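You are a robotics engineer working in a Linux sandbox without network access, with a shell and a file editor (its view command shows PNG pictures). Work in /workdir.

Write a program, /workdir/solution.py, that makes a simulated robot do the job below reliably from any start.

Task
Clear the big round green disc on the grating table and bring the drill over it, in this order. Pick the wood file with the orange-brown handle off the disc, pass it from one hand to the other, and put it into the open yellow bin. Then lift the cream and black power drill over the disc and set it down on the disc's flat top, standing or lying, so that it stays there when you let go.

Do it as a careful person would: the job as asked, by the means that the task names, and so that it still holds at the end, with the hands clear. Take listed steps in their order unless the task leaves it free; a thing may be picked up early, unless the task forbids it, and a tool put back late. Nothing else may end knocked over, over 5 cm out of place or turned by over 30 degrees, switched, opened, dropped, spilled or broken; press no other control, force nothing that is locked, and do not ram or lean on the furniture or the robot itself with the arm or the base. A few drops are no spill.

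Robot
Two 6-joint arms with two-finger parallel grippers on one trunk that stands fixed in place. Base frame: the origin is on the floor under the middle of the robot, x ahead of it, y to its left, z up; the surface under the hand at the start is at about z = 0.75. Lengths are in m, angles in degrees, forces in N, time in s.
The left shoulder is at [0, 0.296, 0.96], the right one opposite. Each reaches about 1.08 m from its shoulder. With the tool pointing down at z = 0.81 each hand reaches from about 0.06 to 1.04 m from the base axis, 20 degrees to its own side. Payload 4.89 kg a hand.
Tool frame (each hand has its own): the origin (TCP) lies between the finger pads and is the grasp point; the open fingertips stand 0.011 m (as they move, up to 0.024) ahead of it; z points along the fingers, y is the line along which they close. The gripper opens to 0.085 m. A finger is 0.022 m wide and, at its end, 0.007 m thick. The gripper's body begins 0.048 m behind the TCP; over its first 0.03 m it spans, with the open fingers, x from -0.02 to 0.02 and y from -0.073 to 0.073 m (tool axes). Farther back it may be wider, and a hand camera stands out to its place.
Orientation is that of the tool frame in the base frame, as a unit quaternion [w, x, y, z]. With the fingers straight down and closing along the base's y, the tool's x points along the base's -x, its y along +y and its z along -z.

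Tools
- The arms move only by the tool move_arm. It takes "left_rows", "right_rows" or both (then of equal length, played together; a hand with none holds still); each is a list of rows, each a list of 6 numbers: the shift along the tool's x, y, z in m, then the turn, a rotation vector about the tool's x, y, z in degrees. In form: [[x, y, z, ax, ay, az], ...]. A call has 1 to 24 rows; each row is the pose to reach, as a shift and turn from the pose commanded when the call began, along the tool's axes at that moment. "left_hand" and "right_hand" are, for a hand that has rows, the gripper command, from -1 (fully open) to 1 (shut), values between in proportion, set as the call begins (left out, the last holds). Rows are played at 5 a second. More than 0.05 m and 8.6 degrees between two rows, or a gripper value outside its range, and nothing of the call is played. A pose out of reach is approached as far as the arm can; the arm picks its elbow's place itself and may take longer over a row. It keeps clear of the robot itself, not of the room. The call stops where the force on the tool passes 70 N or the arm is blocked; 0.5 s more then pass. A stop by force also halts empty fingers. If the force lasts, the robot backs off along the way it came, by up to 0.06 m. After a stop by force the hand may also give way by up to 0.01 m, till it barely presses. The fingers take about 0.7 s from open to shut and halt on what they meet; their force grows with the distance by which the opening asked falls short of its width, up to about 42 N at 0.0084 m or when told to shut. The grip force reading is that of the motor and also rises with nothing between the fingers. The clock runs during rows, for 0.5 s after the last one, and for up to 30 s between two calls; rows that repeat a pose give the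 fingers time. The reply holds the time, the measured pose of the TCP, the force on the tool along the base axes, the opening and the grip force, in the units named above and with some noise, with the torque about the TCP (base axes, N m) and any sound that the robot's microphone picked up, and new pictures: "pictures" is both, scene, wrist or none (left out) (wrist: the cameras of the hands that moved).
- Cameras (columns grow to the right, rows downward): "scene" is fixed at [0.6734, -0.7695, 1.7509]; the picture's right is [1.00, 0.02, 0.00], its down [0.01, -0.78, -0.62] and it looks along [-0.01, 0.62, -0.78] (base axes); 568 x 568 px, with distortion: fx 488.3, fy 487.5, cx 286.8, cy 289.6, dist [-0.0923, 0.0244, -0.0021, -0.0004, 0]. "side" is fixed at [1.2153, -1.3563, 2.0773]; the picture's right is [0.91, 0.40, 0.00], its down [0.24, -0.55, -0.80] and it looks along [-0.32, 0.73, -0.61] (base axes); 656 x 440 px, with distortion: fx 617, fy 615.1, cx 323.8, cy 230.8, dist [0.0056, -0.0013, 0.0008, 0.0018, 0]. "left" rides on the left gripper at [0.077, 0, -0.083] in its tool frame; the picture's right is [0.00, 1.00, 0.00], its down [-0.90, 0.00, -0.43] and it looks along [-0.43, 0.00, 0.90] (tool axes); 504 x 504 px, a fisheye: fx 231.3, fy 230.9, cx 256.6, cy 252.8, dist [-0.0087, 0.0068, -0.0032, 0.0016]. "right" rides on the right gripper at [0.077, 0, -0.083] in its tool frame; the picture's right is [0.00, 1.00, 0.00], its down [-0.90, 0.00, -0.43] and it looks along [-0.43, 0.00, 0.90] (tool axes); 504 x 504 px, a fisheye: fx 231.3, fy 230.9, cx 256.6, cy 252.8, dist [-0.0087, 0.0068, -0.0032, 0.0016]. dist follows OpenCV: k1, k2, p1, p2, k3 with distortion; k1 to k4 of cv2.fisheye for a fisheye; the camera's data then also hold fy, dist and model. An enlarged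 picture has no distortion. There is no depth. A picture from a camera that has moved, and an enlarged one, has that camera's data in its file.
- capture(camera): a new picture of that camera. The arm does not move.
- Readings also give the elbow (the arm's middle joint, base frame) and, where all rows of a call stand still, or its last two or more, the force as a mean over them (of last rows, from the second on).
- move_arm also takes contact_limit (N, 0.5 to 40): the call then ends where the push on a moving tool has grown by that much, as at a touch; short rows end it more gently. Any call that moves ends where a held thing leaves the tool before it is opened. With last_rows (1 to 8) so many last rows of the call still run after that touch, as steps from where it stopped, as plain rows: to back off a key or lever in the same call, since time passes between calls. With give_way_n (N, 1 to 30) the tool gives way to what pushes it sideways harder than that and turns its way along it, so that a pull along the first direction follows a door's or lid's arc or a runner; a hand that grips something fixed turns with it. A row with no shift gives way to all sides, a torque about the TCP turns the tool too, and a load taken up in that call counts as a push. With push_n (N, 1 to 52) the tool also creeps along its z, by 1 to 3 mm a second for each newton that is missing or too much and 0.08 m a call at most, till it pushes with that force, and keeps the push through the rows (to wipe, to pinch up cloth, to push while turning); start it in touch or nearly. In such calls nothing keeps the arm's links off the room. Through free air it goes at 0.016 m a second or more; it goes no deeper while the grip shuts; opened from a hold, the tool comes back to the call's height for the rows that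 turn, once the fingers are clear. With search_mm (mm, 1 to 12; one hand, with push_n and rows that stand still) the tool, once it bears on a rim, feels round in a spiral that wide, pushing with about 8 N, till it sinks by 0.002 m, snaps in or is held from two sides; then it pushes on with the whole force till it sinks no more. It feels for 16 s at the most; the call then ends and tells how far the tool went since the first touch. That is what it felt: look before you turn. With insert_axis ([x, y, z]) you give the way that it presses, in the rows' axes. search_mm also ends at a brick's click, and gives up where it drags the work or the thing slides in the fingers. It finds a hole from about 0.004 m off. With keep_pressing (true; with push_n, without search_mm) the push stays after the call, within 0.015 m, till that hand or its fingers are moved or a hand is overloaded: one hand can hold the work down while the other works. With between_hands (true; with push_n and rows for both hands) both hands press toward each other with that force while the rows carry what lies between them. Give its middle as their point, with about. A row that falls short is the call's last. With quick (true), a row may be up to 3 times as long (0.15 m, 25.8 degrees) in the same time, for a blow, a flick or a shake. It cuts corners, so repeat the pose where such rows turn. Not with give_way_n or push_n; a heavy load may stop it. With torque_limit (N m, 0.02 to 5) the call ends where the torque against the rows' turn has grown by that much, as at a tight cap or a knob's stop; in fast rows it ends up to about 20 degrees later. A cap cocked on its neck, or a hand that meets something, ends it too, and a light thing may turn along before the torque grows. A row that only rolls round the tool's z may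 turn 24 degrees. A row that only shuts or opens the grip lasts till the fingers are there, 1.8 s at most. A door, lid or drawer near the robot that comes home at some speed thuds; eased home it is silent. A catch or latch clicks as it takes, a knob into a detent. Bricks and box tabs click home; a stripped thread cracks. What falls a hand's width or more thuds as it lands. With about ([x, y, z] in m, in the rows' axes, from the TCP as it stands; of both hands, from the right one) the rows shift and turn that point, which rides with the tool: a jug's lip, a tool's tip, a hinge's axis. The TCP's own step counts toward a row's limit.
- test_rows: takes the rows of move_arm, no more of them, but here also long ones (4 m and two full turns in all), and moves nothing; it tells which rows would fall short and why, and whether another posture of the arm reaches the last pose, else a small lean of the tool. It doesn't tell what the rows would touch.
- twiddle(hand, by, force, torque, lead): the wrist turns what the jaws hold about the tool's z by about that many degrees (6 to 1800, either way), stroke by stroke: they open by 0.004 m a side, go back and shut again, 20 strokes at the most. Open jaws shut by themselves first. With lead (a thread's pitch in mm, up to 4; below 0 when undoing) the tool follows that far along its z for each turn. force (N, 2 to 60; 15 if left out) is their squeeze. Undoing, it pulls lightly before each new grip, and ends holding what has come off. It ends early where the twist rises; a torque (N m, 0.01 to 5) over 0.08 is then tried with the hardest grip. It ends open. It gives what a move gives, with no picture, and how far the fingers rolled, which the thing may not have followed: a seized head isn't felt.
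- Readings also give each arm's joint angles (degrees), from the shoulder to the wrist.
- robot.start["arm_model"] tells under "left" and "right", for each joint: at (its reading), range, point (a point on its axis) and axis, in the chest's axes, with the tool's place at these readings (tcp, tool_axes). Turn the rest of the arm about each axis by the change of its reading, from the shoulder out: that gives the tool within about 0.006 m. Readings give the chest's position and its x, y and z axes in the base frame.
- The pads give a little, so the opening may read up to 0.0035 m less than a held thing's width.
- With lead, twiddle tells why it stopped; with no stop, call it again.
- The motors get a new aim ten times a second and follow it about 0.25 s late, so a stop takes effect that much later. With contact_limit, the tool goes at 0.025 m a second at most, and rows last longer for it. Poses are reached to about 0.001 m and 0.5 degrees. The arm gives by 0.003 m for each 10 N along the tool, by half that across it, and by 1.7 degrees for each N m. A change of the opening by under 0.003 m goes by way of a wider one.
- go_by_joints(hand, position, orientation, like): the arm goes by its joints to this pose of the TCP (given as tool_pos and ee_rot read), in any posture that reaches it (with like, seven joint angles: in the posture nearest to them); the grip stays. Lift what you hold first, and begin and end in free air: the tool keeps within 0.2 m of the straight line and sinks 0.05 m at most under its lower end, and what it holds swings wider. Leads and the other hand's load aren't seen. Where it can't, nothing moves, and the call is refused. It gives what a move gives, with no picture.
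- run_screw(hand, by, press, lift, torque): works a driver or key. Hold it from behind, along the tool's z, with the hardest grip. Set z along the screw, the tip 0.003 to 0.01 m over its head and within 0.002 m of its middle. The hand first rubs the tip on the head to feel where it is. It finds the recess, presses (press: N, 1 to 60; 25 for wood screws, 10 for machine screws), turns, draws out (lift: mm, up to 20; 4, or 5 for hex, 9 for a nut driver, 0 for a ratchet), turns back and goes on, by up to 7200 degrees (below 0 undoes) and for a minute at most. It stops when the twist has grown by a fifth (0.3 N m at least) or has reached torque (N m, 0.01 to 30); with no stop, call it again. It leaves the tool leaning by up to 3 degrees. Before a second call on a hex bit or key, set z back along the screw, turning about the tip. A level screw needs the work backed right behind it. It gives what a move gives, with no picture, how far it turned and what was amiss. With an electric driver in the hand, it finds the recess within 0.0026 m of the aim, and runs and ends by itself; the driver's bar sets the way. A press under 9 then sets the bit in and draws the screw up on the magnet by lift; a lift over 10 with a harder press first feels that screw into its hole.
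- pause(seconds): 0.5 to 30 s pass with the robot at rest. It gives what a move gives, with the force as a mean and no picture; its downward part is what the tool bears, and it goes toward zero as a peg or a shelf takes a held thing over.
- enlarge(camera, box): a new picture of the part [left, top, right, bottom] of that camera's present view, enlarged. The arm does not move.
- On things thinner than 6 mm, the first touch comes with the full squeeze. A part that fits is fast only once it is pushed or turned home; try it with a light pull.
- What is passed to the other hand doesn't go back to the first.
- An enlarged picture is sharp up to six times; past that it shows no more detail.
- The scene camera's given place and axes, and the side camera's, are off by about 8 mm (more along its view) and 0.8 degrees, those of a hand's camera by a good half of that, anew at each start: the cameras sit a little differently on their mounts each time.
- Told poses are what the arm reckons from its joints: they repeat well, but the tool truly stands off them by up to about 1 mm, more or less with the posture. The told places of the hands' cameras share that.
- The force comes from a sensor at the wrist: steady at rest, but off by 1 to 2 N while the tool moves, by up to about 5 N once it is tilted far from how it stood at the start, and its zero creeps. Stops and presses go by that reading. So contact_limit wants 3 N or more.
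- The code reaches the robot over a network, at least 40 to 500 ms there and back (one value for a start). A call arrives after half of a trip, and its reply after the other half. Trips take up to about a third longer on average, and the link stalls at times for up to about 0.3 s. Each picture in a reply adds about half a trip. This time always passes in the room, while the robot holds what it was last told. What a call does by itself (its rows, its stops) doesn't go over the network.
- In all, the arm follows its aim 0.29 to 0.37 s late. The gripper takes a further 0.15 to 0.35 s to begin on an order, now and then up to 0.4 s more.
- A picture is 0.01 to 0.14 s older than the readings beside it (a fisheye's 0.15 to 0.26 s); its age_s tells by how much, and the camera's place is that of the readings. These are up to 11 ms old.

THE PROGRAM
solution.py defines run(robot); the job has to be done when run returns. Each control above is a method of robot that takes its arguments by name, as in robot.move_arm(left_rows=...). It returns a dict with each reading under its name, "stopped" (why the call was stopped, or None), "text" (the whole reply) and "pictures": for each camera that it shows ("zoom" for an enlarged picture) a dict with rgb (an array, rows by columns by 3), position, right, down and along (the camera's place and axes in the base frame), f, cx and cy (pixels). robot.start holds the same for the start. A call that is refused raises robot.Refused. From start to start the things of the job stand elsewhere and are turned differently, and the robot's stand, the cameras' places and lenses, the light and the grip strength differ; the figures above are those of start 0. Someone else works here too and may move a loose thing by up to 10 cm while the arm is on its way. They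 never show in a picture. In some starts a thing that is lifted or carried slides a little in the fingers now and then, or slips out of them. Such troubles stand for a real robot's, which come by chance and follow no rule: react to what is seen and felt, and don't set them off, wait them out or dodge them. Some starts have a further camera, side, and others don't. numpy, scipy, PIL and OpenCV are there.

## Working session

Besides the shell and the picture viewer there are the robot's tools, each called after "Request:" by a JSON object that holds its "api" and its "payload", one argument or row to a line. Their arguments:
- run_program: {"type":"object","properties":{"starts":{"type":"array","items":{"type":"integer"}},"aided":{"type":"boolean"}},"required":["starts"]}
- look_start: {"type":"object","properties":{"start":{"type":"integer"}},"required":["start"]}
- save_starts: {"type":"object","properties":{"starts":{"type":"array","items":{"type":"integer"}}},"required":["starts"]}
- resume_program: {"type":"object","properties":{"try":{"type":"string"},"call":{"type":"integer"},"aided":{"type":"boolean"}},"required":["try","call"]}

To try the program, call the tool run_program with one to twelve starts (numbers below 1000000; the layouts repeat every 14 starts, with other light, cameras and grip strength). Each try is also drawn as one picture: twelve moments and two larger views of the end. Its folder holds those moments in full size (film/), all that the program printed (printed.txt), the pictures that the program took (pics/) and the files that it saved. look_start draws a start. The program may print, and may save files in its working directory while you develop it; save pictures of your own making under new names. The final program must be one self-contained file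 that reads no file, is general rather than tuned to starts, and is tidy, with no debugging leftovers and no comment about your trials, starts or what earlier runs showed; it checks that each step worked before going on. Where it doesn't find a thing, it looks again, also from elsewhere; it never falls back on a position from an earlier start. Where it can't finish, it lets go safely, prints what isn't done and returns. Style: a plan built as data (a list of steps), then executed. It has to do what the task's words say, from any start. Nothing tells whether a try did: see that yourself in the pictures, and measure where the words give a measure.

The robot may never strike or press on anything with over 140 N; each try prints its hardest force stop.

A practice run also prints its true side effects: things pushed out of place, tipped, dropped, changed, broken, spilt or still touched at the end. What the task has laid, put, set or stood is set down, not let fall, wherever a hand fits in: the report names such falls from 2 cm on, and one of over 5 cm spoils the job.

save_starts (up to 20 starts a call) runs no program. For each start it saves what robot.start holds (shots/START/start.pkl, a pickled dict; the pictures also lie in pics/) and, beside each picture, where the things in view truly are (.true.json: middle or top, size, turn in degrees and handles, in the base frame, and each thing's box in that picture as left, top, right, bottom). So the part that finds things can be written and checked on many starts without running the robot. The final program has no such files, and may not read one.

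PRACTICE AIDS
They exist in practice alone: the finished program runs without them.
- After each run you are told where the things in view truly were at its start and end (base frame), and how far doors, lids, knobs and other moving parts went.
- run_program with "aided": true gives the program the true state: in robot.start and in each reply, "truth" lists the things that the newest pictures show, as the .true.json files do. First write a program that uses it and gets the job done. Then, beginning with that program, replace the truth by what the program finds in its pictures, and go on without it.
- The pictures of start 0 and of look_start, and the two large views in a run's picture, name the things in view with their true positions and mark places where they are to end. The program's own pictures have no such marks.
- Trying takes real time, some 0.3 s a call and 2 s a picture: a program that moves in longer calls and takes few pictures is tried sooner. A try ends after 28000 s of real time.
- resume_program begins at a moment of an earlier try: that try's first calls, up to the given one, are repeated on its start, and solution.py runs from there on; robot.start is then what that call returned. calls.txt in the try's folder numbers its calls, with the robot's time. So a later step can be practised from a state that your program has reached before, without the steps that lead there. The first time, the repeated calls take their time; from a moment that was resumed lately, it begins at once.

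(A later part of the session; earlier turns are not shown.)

```bash
cd /workdir/dev; wc -l parts/*; cat parts/p0_head* parts/p1_geometry* parts/p2_arm* parts/p3_view*
```

```text
   17 parts/p0_head.py
  116 parts/p1_geometry.py
   90 parts/p2_arm.py
  115 parts/p3_view.py
  113 parts/p4_things.py
  162 parts/p5_find.py
  257 parts/p6_rig.py
  176 parts/p7_look.py
  385 parts/p8_job.py
 1431 total
"""Pass the wood file from hand to hand into the yellow bin, then set the drill on the disc.

Things are found by drawing their shapes into the hand cameras' pictures and moving the drawings
until they agree. Every move is checked beforehand for reach and clearance. PLAN, at the end,
lists the steps; the first one that isn't done is always the next to be carried out.
"""
import copy
import math
from collections import Counter, namedtuple
from itertools import islice, product

import cv2
import numpy as np
from scipy.optimize import minimize
from scipy.spatial.distance import cdist
from scipy.spatial.transform import Rotation, Slerp

# ---------------------------------------------------------------- geometry

X, Y, UP = np.eye(3)
inverse = np.linalg.inv


def unit(v):
    v = np.asarray(v, float)
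    return v / (np.linalg.norm(v, axis=-1, keepdims=True) + 1e-12)


def ramp(values, low, high):
    return np.clip((values - low) / (high - low), 0, 1)


def frame(origin, x=X, z=UP):
    """A 4x4 pose with its z axis along z and its x axis as near to x as can be."""
    z = unit(z)
    x = unit(np.asarray(x, float) - z * np.dot(x, z))
    pose = np.eye(4)
    pose[:3] = np.column_stack([x, np.cross(z, x), z, origin])
    return pose


def shift(*vector):
    pose = np.eye(4)
    pose[:3, 3] = vector
    return pose


def turn(axis, degrees):
    pose = np.eye(4)
    pose[:3, :3] = cv2.Rodrigues(unit(axis) * math.radians(degrees))[0]
    return pose


def about(point, rotation):
    return shift(*point) @ rotation @ shift(*-np.asarray(point))


def tilt_between(a, b):
    """Axis and angle (degrees) of the shortest turn from one direction to another."""
    normal = np.cross(a, b)
    return normal, math.degrees(math.atan2(np.linalg.norm(normal), np.dot(a, b)))


def raised(pose, height):
    return shift(0, 0, height) @ pose


def backed(pose, distance):
    """The tool pose drawn back along its own fingers."""
    return pose @ shift(0, 0, -distance)


def carry(pose, points):
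    return np.asarray(points, float) @ pose[:3, :3].T + pose[:3, 3]


def gap(a, b):
    """Distance (m) and angle (degrees) between two poses."""
    cosine = (np.trace(a[:3, :3].T @ b[:3, :3]) - 1) / 2
    return np.linalg.norm(a[:3, 3] - b[:3, 3]), math.degrees(math.acos(np.clip(cosine, -1, 1)))


def sweep(a, b, long_way=False):
    """Closely spaced poses from a to b: a straight line, a tilt, and a roll about z."""
    axis, tilt = tilt_between(a[:3, 2], b[:3, 2])
    rest = inverse(turn(axis, tilt) @ a) @ b
    roll = math.degrees(math.atan2(rest[1, 0], rest[0, 0]))
    if long_way:
        roll -= math.copysign(360, roll)
    count = 2 + int(max(gap(a, b)[0] / 0.02, math.hypot(roll, tilt) / 6))
    t = np.linspace(0, 1, count)[:, None]
    poses = np.tile(np.eye(4), (count, 1, 1))
    poses[:, :3, :3] = (Rotation.from_rotvec(t * unit(axis) * tilt, degrees=True).as_matrix() @ a[:3, :3]
                        @ Rotation.from_rotvec(t * UP * roll, degrees=True).as_matrix())
    poses[:, :3, 3] = (1 - t) * a[:3, 3] + t * b[:3, 3]
    return poses


def thread(keys):
    """One path through all of these poses."""
    return np.concatenate([[keys[0]], *(sweep(a, b)[1:] for a, b in zip(keys, keys[1:]))])


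def beads(a, b, radius, count):
    """Spheres (x, y, z, r) strung from a to b."""
    return np.linspace([*a, radius], [*b, radius], count)


def placed(pose, spheres):
    """Spheres taken along by one pose or by each of many."""
    centres = spheres[:, :3] @ np.swapaxes(pose[..., :3, :3], -1, -2) + pose[..., None, :3, 3]
    return np.concatenate([centres, np.broadcast_to(spheres[:, 3:], centres[..., :1].shape)], -1)


def sphere_distance(points, spheres):
    distances = cdist(points.reshape(-1, 3), spheres[:, :3]) - spheres[:, 3]
    return distances.min(1).reshape(points.shape[:-1])


def box_distance(points, boxes):
    """Distance of each point to the nearest of some boxes, given by their low and high corners."""
    d = np.maximum(boxes[:, 0] - points[..., None, :], points[..., None, :] - boxes[:, 1])
    return (np.linalg.norm(np.maximum(d, 0), axis=-1) + np.minimum(d.max(-1), 0)).min(-1)


def nearest_best(cost, count, stride, start=None, tolerance=0.02):
    """The local minimum of a cost over so many numbers."""
    start = np.zeros(count) if start is None else start
    simplex = start + np.vstack([np.zeros(count), np.eye(count) * stride])
    options = {"initial_simplex": simplex, "xatol": tolerance, "fatol": 1e9, "maxfev": 60 * count}
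    return minimize(cost, start, method="Nelder-Mead", options=options).x


# ---------------------------------------------------------------- the robot's shape and reach

def finger_state(opening):
    """Angle of the finger linkage and the fingertips' lead over the TCP at this opening."""
    angle = np.interp(opening, (0.0, 0.029, 0.06, 0.085), (0.8, 0.55, 0.27, 0.0))
    return angle, 0.011 + 0.0375 * math.sin(angle) + 0.043 * (math.cos(angle) - 1)


def hand_spheres(opening, pads=True):
    """The gripper with its camera, as spheres in the tool frame."""
    angle, tip = finger_state(opening)
    knuckle_y = 0.0306 + 0.0315 * math.cos(angle) + 0.0038 * math.sin(angle)
    knuckle_z = -0.0835 + 0.0315 * math.sin(angle) - 0.0038 * math.cos(angle)
    parts = [beads((0, 0, -0.10), (0, 0, -0.20), 0.040, 5)]
    for side in (-1, 1):
        parts.append(beads((0.072, side * 0.008, -0.080), (0.096, side * 0.008, -0.088), 0.012, 3))
        parts.append(beads((0.088, side * 0.008, -0.076), (0.082, side * 0.008, -0.098), 0.012, 2))
        parts.append(beads((-0.046, side * 0.014, -0.082), (-0.046, side * 0.014, -0.104), 0.009, 2))
        for x in (-0.008, 0.008):
            y = opening / 2
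            parts.append(beads((x, side * knuckle_y, knuckle_z),
                               (x, side * (y + 0.025), tip - 0.052), 0.007, 4))
            if pads:
                parts.append(beads((x, side * (y + 0.004), tip - 0.004),
                                   (x, side * (y + 0.008), tip - 0.036), 0.004, 4))
    return np.vstack(parts)


class Arm:
    """Closed-form posture of one arm (elbow up, wrist as at the start) for tool poses."""

    def __init__(self, model, chest):
        point = np.array(model["point"]) + chest
        self.axis = np.array(model["axis"])
        self.at, self.limits = np.array(model["at"]), np.array(model["range"])
        self.tool = np.array(model["tool_axes"])
        self.base, side = point[0], self.axis[1]
        ahead = np.cross(side, UP)
        tcp = np.array(model["tcp"]) + chest
        self.hand_length = (tcp - point[5]) @ self.tool[2]
        wrist = tcp - self.tool[2] * self.hand_length
        self.offset = (wrist - self.base) @ side
        link = unit(np.cross(self.tool[2], side))
        self.link = (wrist - point[4]) @ link
        self.upper, self.fore = (math.hypot((b - a) @ ahead, (b - a)[2])
                                 for a, b in ((point[1], point[3]), (point[3], point[4])))
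        self.signs = np.array([self.axis[0][2], 1, 1, self.axis[4] @ side,
                               self.axis[5] @ link, self.axis[6] @ self.tool[2]]).round()
        start = np.eye(4)
        start[:3] = np.column_stack([*self.tool, tcp])
        self.zero = self.at[[0, 1, 3, 4, 5, 6]] - self.signs * self._solve(start[None])[0][0]

    def _solve(self, poses):
        x, z = poses[:, :3, 0], poses[:, :3, 2]
        wrist = poses[:, :3, 3] - z * self.hand_length
        d = wrist - self.base
        pan = np.arctan2(d[:, 1], d[:, 0]) - np.arcsin(
            np.clip(self.offset / np.hypot(d[:, 0], d[:, 1]), -1, 1))
        ahead = np.column_stack([np.cos(pan), np.sin(pan), 0 * pan])
        side = np.cross(UP, ahead)
        link = unit(np.cross(z, side))
        bend = wrist - link * self.link
        out, up = ((bend - self.base) * ahead).sum(1), (bend - self.base)[:, 2]
        cosine = (out ** 2 + up ** 2 - self.upper ** 2 - self.fore ** 2) / (2 * self.upper * self.fore)
        elbow = np.arccos(np.clip(cosine, -1, 1))
        lift = np.arctan2(out, up) - np.arctan2(self.fore * np.sin(elbow),
                                                self.upper + self.fore * np.cos(elbow))
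        pitch = np.arctan2(-link[:, 2], (link * ahead).sum(1)) - lift - elbow
        swing = np.arcsin(np.clip((z * side).sum(1), -1, 1))
        roll = np.arctan2((np.cross(-link, x) * z).sum(1), -(link * x).sum(1))
        joint = self.base + self.upper * (ahead * np.sin(lift)[:, None] + UP * np.cos(lift)[:, None])
        inner = side * self.offset
        corners = [self.base + inner, joint + inner, joint, bend - inner, bend, wrist]
        return np.degrees(np.column_stack([pan, lift, elbow, pitch, swing, roll])), np.stack(corners, 1)

    def posture(self, poses):
        """Joint angles, each pose's ease (degrees to the nearest limit) and the links as spheres."""
        angles, corners = self._solve(poses)
        joints = self.zero + self.signs * angles
        joints[:, 5] = (joints[:, 5] + 180) % 360 - 180
        low, high = self.limits[[0, 1, 3, 4, 5, 6]].T
        ease = np.minimum(joints - low, high - joints).min(1)
        ease = np.minimum(ease, 65 - np.abs(angles[:, 4]))
        links = [np.linspace(corners[:, i], corners[:, i + 1], count, axis=1)
                 for i, count in enumerate((7, 2, 8, 3, 3))]
        radii = np.repeat((0.062, 0.065, 0.05, 0.048, 0.048), (7, 2, 8, 3, 3))
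        centres = np.concatenate(links, 1)
        return joints, ease, np.dstack([centres, np.broadcast_to(radii, centres.shape[:2])])


# ---------------------------------------------------------------- pictures

class View:
    """A picture with its camera. `blind` holds spheres that may stand before what is looked at."""

    def __init__(self, picture, offset=0.0, blind=None):
        self.rgb = np.asarray(picture["rgb"]).astype(np.float32)
        self.position = np.asarray(picture["position"], float) + offset
        self.axes = np.array([picture["right"], picture["down"], picture["along"]], float)
        self.focal = np.array([picture["f"], picture.get("fy", picture["f"])])
        self.centre = np.array([picture["cx"], picture["cy"]])
        self.fisheye = picture.get("model") == "fisheye"
        self.dist = np.asarray(picture.get("dist", np.zeros(5)), float)
        self.blind = np.zeros((0, 4)) if blind is None else blind

    def behind(self, *spheres):
        """The same view with more that stands in the way."""
        view = copy.copy(self)
        view.blind = np.vstack([self.blind, *spheres])
        return view

    def _bend(self, plane):
        """Distort normalised picture coordinates."""
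        k = self.dist
        a, b = plane[..., 0], plane[..., 1]
        r2 = a * a + b * b
        if self.fisheye:
            return plane * (1 + r2 * (k[0] + r2 * (k[1] + r2 * (k[2] + r2 * k[3]))))[..., None]
        skew = np.stack([2 * k[2] * a * b + k[3] * (r2 + 2 * a * a),
                         2 * k[3] * a * b + k[2] * (r2 + 2 * b * b)], -1)
        return plane * (1 + r2 * (k[0] + r2 * (k[1] + r2 * k[4])))[..., None] + skew

    def project(self, points):
        """Pixels of points, and which of them lie in the picture."""
        local = (np.asarray(points, float) - self.position) @ self.axes.T
        across = np.hypot(local[..., 0], local[..., 1]) + 1e-12
        angle = np.arctan2(across, local[..., 2])
        widest = 1.07 if self.fisheye else 0.85
        spread = np.minimum(angle, 1.3) if self.fisheye else np.tan(np.minimum(angle, widest))
        pixels = self._bend(local[..., :2] * (spread / across)[..., None]) * self.focal + self.centre
        size = np.array(self.rgb.shape[1::-1])
        return pixels, (angle < widest) & ((pixels > 1) & (pixels < size - 2)).all(-1)

    def rays(self, pixels):
        bent = (np.asarray(pixels, float) - self.centre) / self.focal
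        plane = bent
        for _ in range(8):
            plane = plane + bent - self._bend(plane)
        r = np.linalg.norm(plane, axis=-1, keepdims=True) + 1e-12
        angle = r if self.fisheye else np.arctan(r)
        return np.concatenate([plane / r * np.sin(angle), np.cos(angle)], -1) @ self.axes

    def on_level(self, pixels, height):
        """Where the rays through these pixels meet a level plane."""
        rays = self.rays(pixels)
        return self.position + rays * (height - self.position[2]) / np.minimum(rays[..., 2:], -0.05)

    def hidden(self, points, depth=np.inf):
        """Which directions are covered by blind spheres that lie nearer than this depth."""
        rays = unit(points - self.position)
        hit = np.zeros(rays.shape[:-1], bool)
        for *centre, radius in self.blind:
            towards = centre - self.position
            if radius < np.linalg.norm(towards) < depth + radius:
                hit |= rays @ towards > math.sqrt(towards @ towards - radius ** 2)
        return hit

    def sample(self, image, points):
        """Values of a picture-sized image at a 2-D array of points, and where they are seen."""
        pixels, inside = self.project(points)
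        return cv2.remap(image, pixels.astype(np.float32), None, cv2.INTER_LINEAR), inside


def hand_outline(opening):
    """Spheres, in the tool frame, that cover the fingers and the palm in a picture."""
    _, tip = finger_state(opening)
    linkage = hand_spheres(opening)[5:] + (0, 0, 0, 0.003)
    parts = [linkage[linkage[:, 0] < 0.05], beads((0, -0.025, -0.073), (0, 0.025, -0.073), 0.028, 5)]
    for side in (-1, 1):
        y = opening / 2
        parts.append(beads((0, side * (y + 0.006), tip - 0.006), (0, side * (y + 0.012), tip - 0.045), 0.010, 6))
        parts.append(beads((0.014, side * (y + 0.012), tip - 0.05), (0.014, side * 0.013, -0.077), 0.010, 8))
        parts.append(beads((0, side * (y + 0.02), tip - 0.055), (0, side * 0.045, -0.075), 0.018, 4))
    return np.vstack(parts)


def camera_offset(view, tool, opening):
    """How far a hand's camera sits from its told place (tool axes), from the edges of its
    fingertips against a bright ground. None if they don't stand out."""
    _, tip = finger_state(opening)
    inner, outer = [], []
    for side in (-1, 1):
        y = side * opening / 2
        for a, b, out in (((-0.007, y, tip), (0.007, y, tip), (0, 0, 0.0013)),
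                          ((-0.011, y, tip - 0.016), (-0.011, y, tip - 0.004), (-0.0013, 0, 0))):
            inner.append(np.linspace(a, b, 10) - out)
            outer.append(np.linspace(a, b, 10) + out)
    inner, outer = np.vstack(inner), np.vstack(outer)
    grey = cv2.GaussianBlur(view.rgb.mean(2), (0, 0), 0.8)

    def contrast(offsets):
        dark, light = (view.sample(grey, carry(tool, edge - offsets[:, None]))[0] for edge in (inner, outer))
        step = (light - dark) / (np.abs(light - dark) + light + 20) * 2
        return step.reshape(len(offsets), 4, -1).mean(2)

    best = np.zeros(3)
    for reach, count in ((0.02, 29), (0.0016, 9), (0.0004, 9)):
        grid = np.linspace(-reach, reach, count)
        offsets = best + np.stack(np.meshgrid(grid, grid, grid), -1).reshape(-1, 3)
        edges = contrast(offsets)
        top = (edges.mean(1) + 0.3 * edges.min(1)).argmax()
        best = offsets[top]
    return best if edges[top].min() > 0.2 else None
```

```bash
cd /workdir/dev; cat parts/p4_things* parts/p5_find*
```

```text
# ---------------------------------------------------------------- the things of the job

TABLE, DISC_TOP, DISC_FLAT = 0.75, 0.997, 0.23
WARM, YELLOW, CREAM, BLACK, PLAIN = range(1, 6)


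def disc_distance(points):
    """Distance to the disc of points taken from the middle of its top."""
    radius, height = np.hypot(points[..., 0], points[..., 1]), points[..., 2]
    return np.maximum.reduce([height, radius - 0.345, 0.68 * (radius - 0.268) + 0.73 * height])


def block(low, high):
    return np.array(list(product(*zip(low, high))))


def barrel(*rings, height=0.0, sides=12, tall=1.0):
    """Corners of a faceted body along x, from (x, half width) pairs."""
    angles = (np.arange(sides) + 0.5) * 2 * math.pi / sides
    ring = np.column_stack([0 * angles, np.cos(angles), tall * np.sin(angles)]) / math.cos(math.pi / sides)
    return np.vstack([ring * radius + (x, 0, height) for x, radius in rings])


class Thing:
    """A rigid thing.

    pieces: (colour, corners) of its convex parts. telling: how much each colour counts in
    recognising it; the first is searched for, at the points `marks`. spheres or boxes: its body,
    for clearance. rolls: the turns about x at which it can rest.
    """

    def __init__(self, name, pieces, telling, marks, mass_centre, rolls=(0,), spheres=(), boxes=None):
        self.name, self.telling, self.marks, self.mass_centre = name, telling, marks, mass_centre
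        self.spheres, self.boxes = np.vstack([np.zeros((0, 4)), *spheres]), boxes
        self.colours = [colour for colour, _ in pieces]
        self.corners = np.vstack([corners for _, corners in pieces])
        ends = np.cumsum([0] + [len(corners) for _, corners in pieces])
        self.slices = [slice(a, b) for a, b in zip(ends, ends[1:])]
        self.middles = np.array([corners.mean(0) for _, corners in pieces])
        self.rests = [self.settled(turn(X, roll)) for roll in rolls]

    def middle(self, pose):
        return carry(pose, self.mass_centre)

    def lowest(self, pose):
        corners = carry(pose, self.corners)
        return corners[corners[:, 2].argmin()]

    def rested(self, pose, height):
        return raised(pose, height - self.lowest(pose)[2])

    def settled(self, pose):
        """The pose on a level surface at height 0 into which it would rock from this one."""
        def rocked(angles):
            return self.rested(turn(X, angles[0]) @ turn(Y, angles[1]) @ pose, 0)
        return rocked(nearest_best(lambda angles: self.middle(rocked(angles))[2], 2, 1.0))

    def moved(self, a, b):
        return np.linalg.norm(carry(a, self.corners) - carry(b, self.corners), axis=1).max()

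    def distance(self, pose, points):
        local = carry(inverse(pose), points)
        return sphere_distance(local, self.spheres) if self.boxes is None else box_distance(local, self.boxes)


# The file: x along the handle from its butt, z across the blade's flats. The blade dips a little.
BLADE = shift(0.12, 0, -0.001) @ turn(Y, 4.1)
FILE_TIP = carry(BLADE, (0.125, 0, 0))
FILE = Thing("file", [
    (WARM, barrel((0, 0.007), (0.008, 0.013), (0.06, 0.0136), (0.101, 0.01), (0.105, 0.0088), sides=8)),
    (PLAIN, barrel((0.105, 0.0086), (0.118, 0.0086))),
    (BLACK, carry(BLADE, block((0, -0.0087, -0.0025), (0.125, 0.0087, 0.0025)))),
], telling={WARM: 0.8, BLACK: 0.2}, marks=[(0.05, 0, 0)], mass_centre=(0.13, 0, 0), spheres=[
    beads((0.0135, 0, 0), (0.07, 0, 0), 0.0148, 5), beads((0.085, 0, 0), (0.11, 0, 0), 0.012, 3),
    *(placed(BLADE, beads((0, y, 0), (0.122, y, 0), 0.003, 8)) for y in (-0.006, 0.006))])

# The bin: on its base, y from the low front lip to the back wall. The last box is its floor.
BIN_FLOOR, BIN_RIM, BIN_INSIDE = 0.006, 0.125, (0.142, 0.225)
BIN_BOXES = np.array([[(-0.075, -0.1175, 0), (-0.071, 0.1175, BIN_RIM)],
                      [(0.071, -0.1175, 0), (0.075, 0.1175, BIN_RIM)],
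                      [(-0.075, 0.1125, 0), (0.075, 0.1175, BIN_RIM)],
                      [(-0.075, 0.1025, 0.109), (0.075, 0.1175, BIN_RIM)],
                      [(-0.075, -0.1175, 0), (0.075, -0.1125, 0.072)],
                      [(-0.075, -0.1175, 0), (0.075, 0.1175, BIN_FLOOR)]])
BIN = Thing("bin", [(YELLOW, block(*box)) for box in BIN_BOXES], telling={YELLOW: 1.0},
            marks=[(0, 0, 0.09)], mass_centre=(0, 0, 0.05), boxes=BIN_BOXES)

# The drill: standing on its battery, x towards the bit. Switch, trigger and catch are red.
DRILL_AXIS, DRILL_WEIGHT = 0.198, 17.5
DRILL = Thing("drill", [
    (CREAM, barrel((-0.047, 0.026), (-0.02, 0.029), (0.035, 0.029), (0.055, 0.028),
                   height=DRILL_AXIS, tall=1.1)),
    (BLACK, barrel((-0.076, 0.019), (-0.047, 0.026), height=DRILL_AXIS, tall=1.1)),
    (PLAIN, barrel((0.055, 0.027), (0.078, 0.027), height=DRILL_AXIS)),
    (BLACK, barrel((0.078, 0.025), (0.098, 0.025), height=DRILL_AXIS)),
    (BLACK, barrel((0.098, 0.021), (0.135, 0.021), (0.147, 0.012), height=DRILL_AXIS)),
    (WARM, block((0.007, -0.009, 0.229), (0.025, 0.009, 0.238))),
    (WARM, block((0.022, -0.008, 0.135), (0.04, 0.008, 0.16))),
    (BLACK, block((-0.028, -0.016, 0.075), (0.02, 0.016, 0.168))),
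    (CREAM, np.vstack([block((-0.035, -0.035, 0.05), (0.07, 0.035, 0.062)),
                       block((-0.03, -0.025, 0.062), (0.055, 0.025, 0.075))])),
    (BLACK, block((-0.04, -0.037, 0), (0.075, 0.037, 0.05))),
    (WARM, block((0.075, -0.014, 0.03), (0.079, 0.014, 0.044))),
], telling={WARM: 0.3, CREAM: 0.45, BLACK: 0.25},
    marks=[(0.016, 0, 0.235), (0.031, 0, 0.148), (0.077, 0, 0.037)],
    mass_centre=(0.022, 0, 0.12), rolls=(0, 90, -90), spheres=[
    beads((-0.047, 0, DRILL_AXIS), (0.07, 0, DRILL_AXIS), 0.031, 7),
    beads((0.09, 0, DRILL_AXIS), (0.13, 0, DRILL_AXIS), 0.023, 3),
    beads((0.15, 0, DRILL_AXIS), (0.217, 0, DRILL_AXIS), 0.005, 8),
    beads((-0.005, 0, 0.08), (0, 0, 0.16), 0.024, 5),
    *(beads((-0.018, y, 0.026), (0.053, y, 0.026), 0.027, 3) for y in (-0.014, 0.014))])


# ---------------------------------------------------------------- finding things in pictures

RECOGNISED, STILL_THERE = 0.7, 0.6
GRID = 0.004
GROUND = np.dstack(np.meshgrid(np.arange(0.1, 1.5, GRID), np.arange(-1.1, 1.1, GRID)))

# Ways in which a thing may be off its expected pose: shifts along, then turns about, x, y and z.
ON_LEVEL, IN_JAWS, BUT_ROLL, ANY_WAY = (0, 1, 5), (0, 2, 4), (0, 1, 2, 4, 5), (0, 1, 2, 3, 4, 5)

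Match = namedtuple("Match", "pose agreement shown")


def disc_votes(view):
    """For each place on GROUND, how much the view shows the disc's two rims round a smooth top."""
    span = np.arange(-90, 91) * GRID
    spoke = span[None] + 1j * span[:, None]
    inside = (np.abs(spoke) < 0.21) / np.sum(np.abs(spoke) < 0.21)
    votes = 0
    for radius, height in ((0.245, DISC_TOP), (0.325, 0.93)):
        points = np.dstack([GROUND, np.full(GROUND.shape[:2], height)])
        flat, seen = view.sample(np.log(view.rgb.mean(2) + 20), points)
        slope = cv2.Sobel(flat, -1, 1, 0) + 1j * cv2.Sobel(flat, -1, 0, 1)
        edges = slope ** 2 / (np.abs(slope) ** 2 + 0.02) * (seen & ~view.hidden(points))
        ring = (np.abs(np.abs(spoke) - radius) < 0.012) * np.exp(2j * np.angle(spoke))
        ring /= np.abs(ring).sum()
        votes += cv2.filter2D(edges.real, -1, ring.real) + cv2.filter2D(edges.imag, -1, ring.imag)
        votes -= 0.3 * cv2.filter2D(np.abs(edges), -1, inside)
    return votes


def colour_maps(rgb):
    """For each colour of the things, how well each pixel matches it (0 to 1)."""
    red, green, blue = cv2.split(rgb)
    light = red + green + blue
    total = light + 60
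    bright = light / (np.percentile(light[::4, ::4], 85) + 1)
    yellowness = (np.minimum(red, green) - blue - 0.5 * np.maximum(red - green, 0)) / total
    maps = np.zeros((PLAIN + 1, *light.shape), np.float32)
    maps[WARM] = ramp((red - green) / total, 0.0, 0.07) * ramp(yellowness, 0.11, 0.06)
    maps[YELLOW] = ramp(yellowness, 0.04, 0.12)
    maps[CREAM] = (ramp((green - red) / total, 0.085, 0.055) * ramp(bright, 0.40, 0.60)
                   * ramp((red - blue) / total, 0.08, 0.04))
    maps[BLACK] = ramp(bright, 0.58, 0.36) * ramp((red - blue) / total, 0.09, 0.04)
    return maps


class Window:
    """A small undistorted picture of a thing's surroundings, to compare drawn poses with."""

    # For each colour: what a pixel counts, and the match at which it speaks neither way.
    WEIGHT = np.array([0, 2.0, 1.0, 0.6, 0.6, 0], np.float32)[:, None, None]
    EVEN = np.array([0, 0.4, 0.4, 0.75, 0.65, 0], np.float32)[:, None, None]

    def __init__(self, view, thing, pose, margin, size):
        self.thing, self.eye, self.size = thing, view.position, size
        corners = carry(pose, thing.corners) - self.eye
        rays, depths = unit(corners), np.linalg.norm(corners, axis=1)
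        end = rays[(rays @ rays.mean(0)).argmin()]
        along = unit(end + rays[(rays @ end).argmin()])
        self.axes = (frame((0, 0, 0), x=end, z=along) @ turn(UP, 35))[:3, :3]
        spread = np.arccos(np.clip(rays @ along, -1, 1)) + margin / depths
        self.focal = size / 2 / math.tan(min(spread.max(), 1.1))
        grid = (np.arange(size) - size / 2) / self.focal
        points = self.eye + np.dstack([*np.meshgrid(grid, grid), np.ones((size, size))]) @ self.axes.T
        self.rgb, inside = view.sample(view.rgb, points)
        hidden = view.hidden(points[1::4, 1::4], depths.max()).astype(np.uint8)
        self.seen = inside & (cv2.resize(hidden, (size, size), interpolation=cv2.INTER_NEAREST) == 0)
        self.maps = colour_maps(self.rgb)
        self.area = (view.focal[0] / self.focal) ** 2 * (1 + grid ** 2 + grid[:, None] ** 2) ** -1.5
        self.evidence = ((self.maps - self.EVEN) * self.WEIGHT * self.area * self.seen).ravel()

    def draw(self, pose):
        """The thing's colours as they would appear at this pose."""
        local = (carry(pose, self.thing.corners) - self.eye) @ self.axes
        pixels = local[:, :2] / np.maximum(local[:, 2:], 0.02) * self.focal + self.size / 2
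        pixels = np.round(np.clip(pixels, -2000, 2000) * 16).astype(np.int32)
        depths = np.linalg.norm(carry(pose, self.thing.middles) - self.eye, axis=1)
        drawing = np.zeros((self.size, self.size), np.uint8)
        for piece in np.argsort(-depths):
            outline = cv2.convexHull(pixels[self.thing.slices[piece]])
            cv2.fillConvexPoly(drawing, outline, self.thing.colours[piece], shift=4)
        return drawing

    def score(self, pose):
        drawing = self.draw(pose).ravel()
        drawn = np.flatnonzero(drawing > 0)
        return self.evidence[drawing[drawn].astype(int) * drawing.size + drawn].sum()

    def areas(self, pose):
        """The pixels of the thing that nothing hides, and all of them."""
        drawn = self.draw(pose) > 0
        return self.area[drawn & self.seen].sum(), self.area[drawn].sum() + 1

    def tally(self, pose):
        """For each telling colour: the pixels that agree, and those that could have."""
        drawing, counts = self.draw(pose), []
        for colour in self.thing.telling:
            expected, match = (drawing == colour) & self.seen, self.maps[colour] * self.area
            possible = self.area[expected].sum()
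            if colour in (WARM, YELLOW):
                reach = 2 * int(0.12 * math.sqrt(expected.sum()) + 2) + 1
                near = cv2.dilate(expected.astype(np.uint8), np.ones((reach, reach))) > 0
                possible += match[near & (drawing == 0) & self.seen].sum()
            counts.append((match[expected].sum(), possible))
        return np.array(counts)


def refine(thing, views, pose, freedom=ON_LEVEL, pivot=None, reach=0.03, firmness=0):
    """The pose within about this reach that best explains the views, with its agreement (0 to 1).
    `freedom` is taken in the frame `pivot`, else in the room's axes at the thing's middle.
    `firmness` is the share of the score that each metre away from the given pose has to earn."""
    pivot = shift(*thing.middle(pose)) if pivot is None else pivot
    expected = carry(pose, thing.middles)

    def moved(steps):
        twist = np.zeros(6)
        twist[list(freedom)] = steps * reach
        return pivot @ shift(*twist[:3]) @ turn(twist[3:], 500 * np.linalg.norm(twist[3:])) @ start

    def cost(steps):
        candidate = moved(steps)
        score = np.dot(weights, [window.score(candidate) for window in windows])
        return abs(score) * firmness * np.linalg.norm(carry(candidate, thing.middles) - expected, axis=1).mean() - score

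    for size in (160, 380):
        windows = [Window(view, thing, pose, reach + 0.01, size) for view in views]
        weights = [(window.areas(pose)[0] + 200) ** -0.5 for window in windows]
        start = inverse(pivot) @ pose
        pose = moved(nearest_best(cost, len(freedom), -0.2, nearest_best(cost, len(freedom), 0.5)))
        reach /= 3.5
    agreeing, possible = sum(weight * window.tally(pose) for weight, window in zip(weights, windows)).T
    agreement = np.dot(agreeing / (possible + 4 * max(weights)), list(thing.telling.values()))
    return Match(pose, agreement, max(np.divide(*window.areas(pose)) for window in windows))


def blobs(view, colour, least=6):
    """Pixel centres of the picture's patches of one colour, the largest first."""
    mask = (colour_maps(view.rgb)[colour] > 0.7).astype(np.uint8)
    _, _, stats, centres = cv2.connectedComponentsWithStats(mask)
    order = 1 + np.argsort(-stats[1:, cv2.CC_STAT_AREA])
    return [centres[i] for i in order if stats[i, cv2.CC_STAT_AREA] >= least]


def search(thing, view, disc):
    """Matches for the thing at rest anywhere in the view, on the table or on the disc."""
    guesses = []
    patches = blobs(view, next(iter(thing.telling)))[:25]
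    for pixel, height, rest, mark in product(patches, (TABLE, DISC_TOP), thing.rests, thing.marks):
        mark = carry(rest, mark)
        spot = view.on_level(pixel, height + mark[2])
        on_disc = np.linalg.norm((spot - disc)[:2]) < 0.28
        if on_disc != (height == DISC_TOP) or not 0.3 < np.linalg.norm(spot[:2]) < 1.2:
            continue
        poses = [shift(*spot) @ turn(UP, yaw) @ shift(*-mark) @ rest for yaw in range(0, 360, 12)]
        window = Window(view, thing, poses[0], 0.15, 200)
        scores = np.array([window.score(pose) for pose in poses])
        peaks = (scores >= np.roll(scores, 1)) & (scores > np.roll(scores, -1))
        guesses += [(scores[i], poses[i]) for i in np.flatnonzero(peaks)]
    guesses.sort(key=lambda guess: -guess[0])
    return [refine(thing, [view], pose) for _, pose in guesses[:10]]
```

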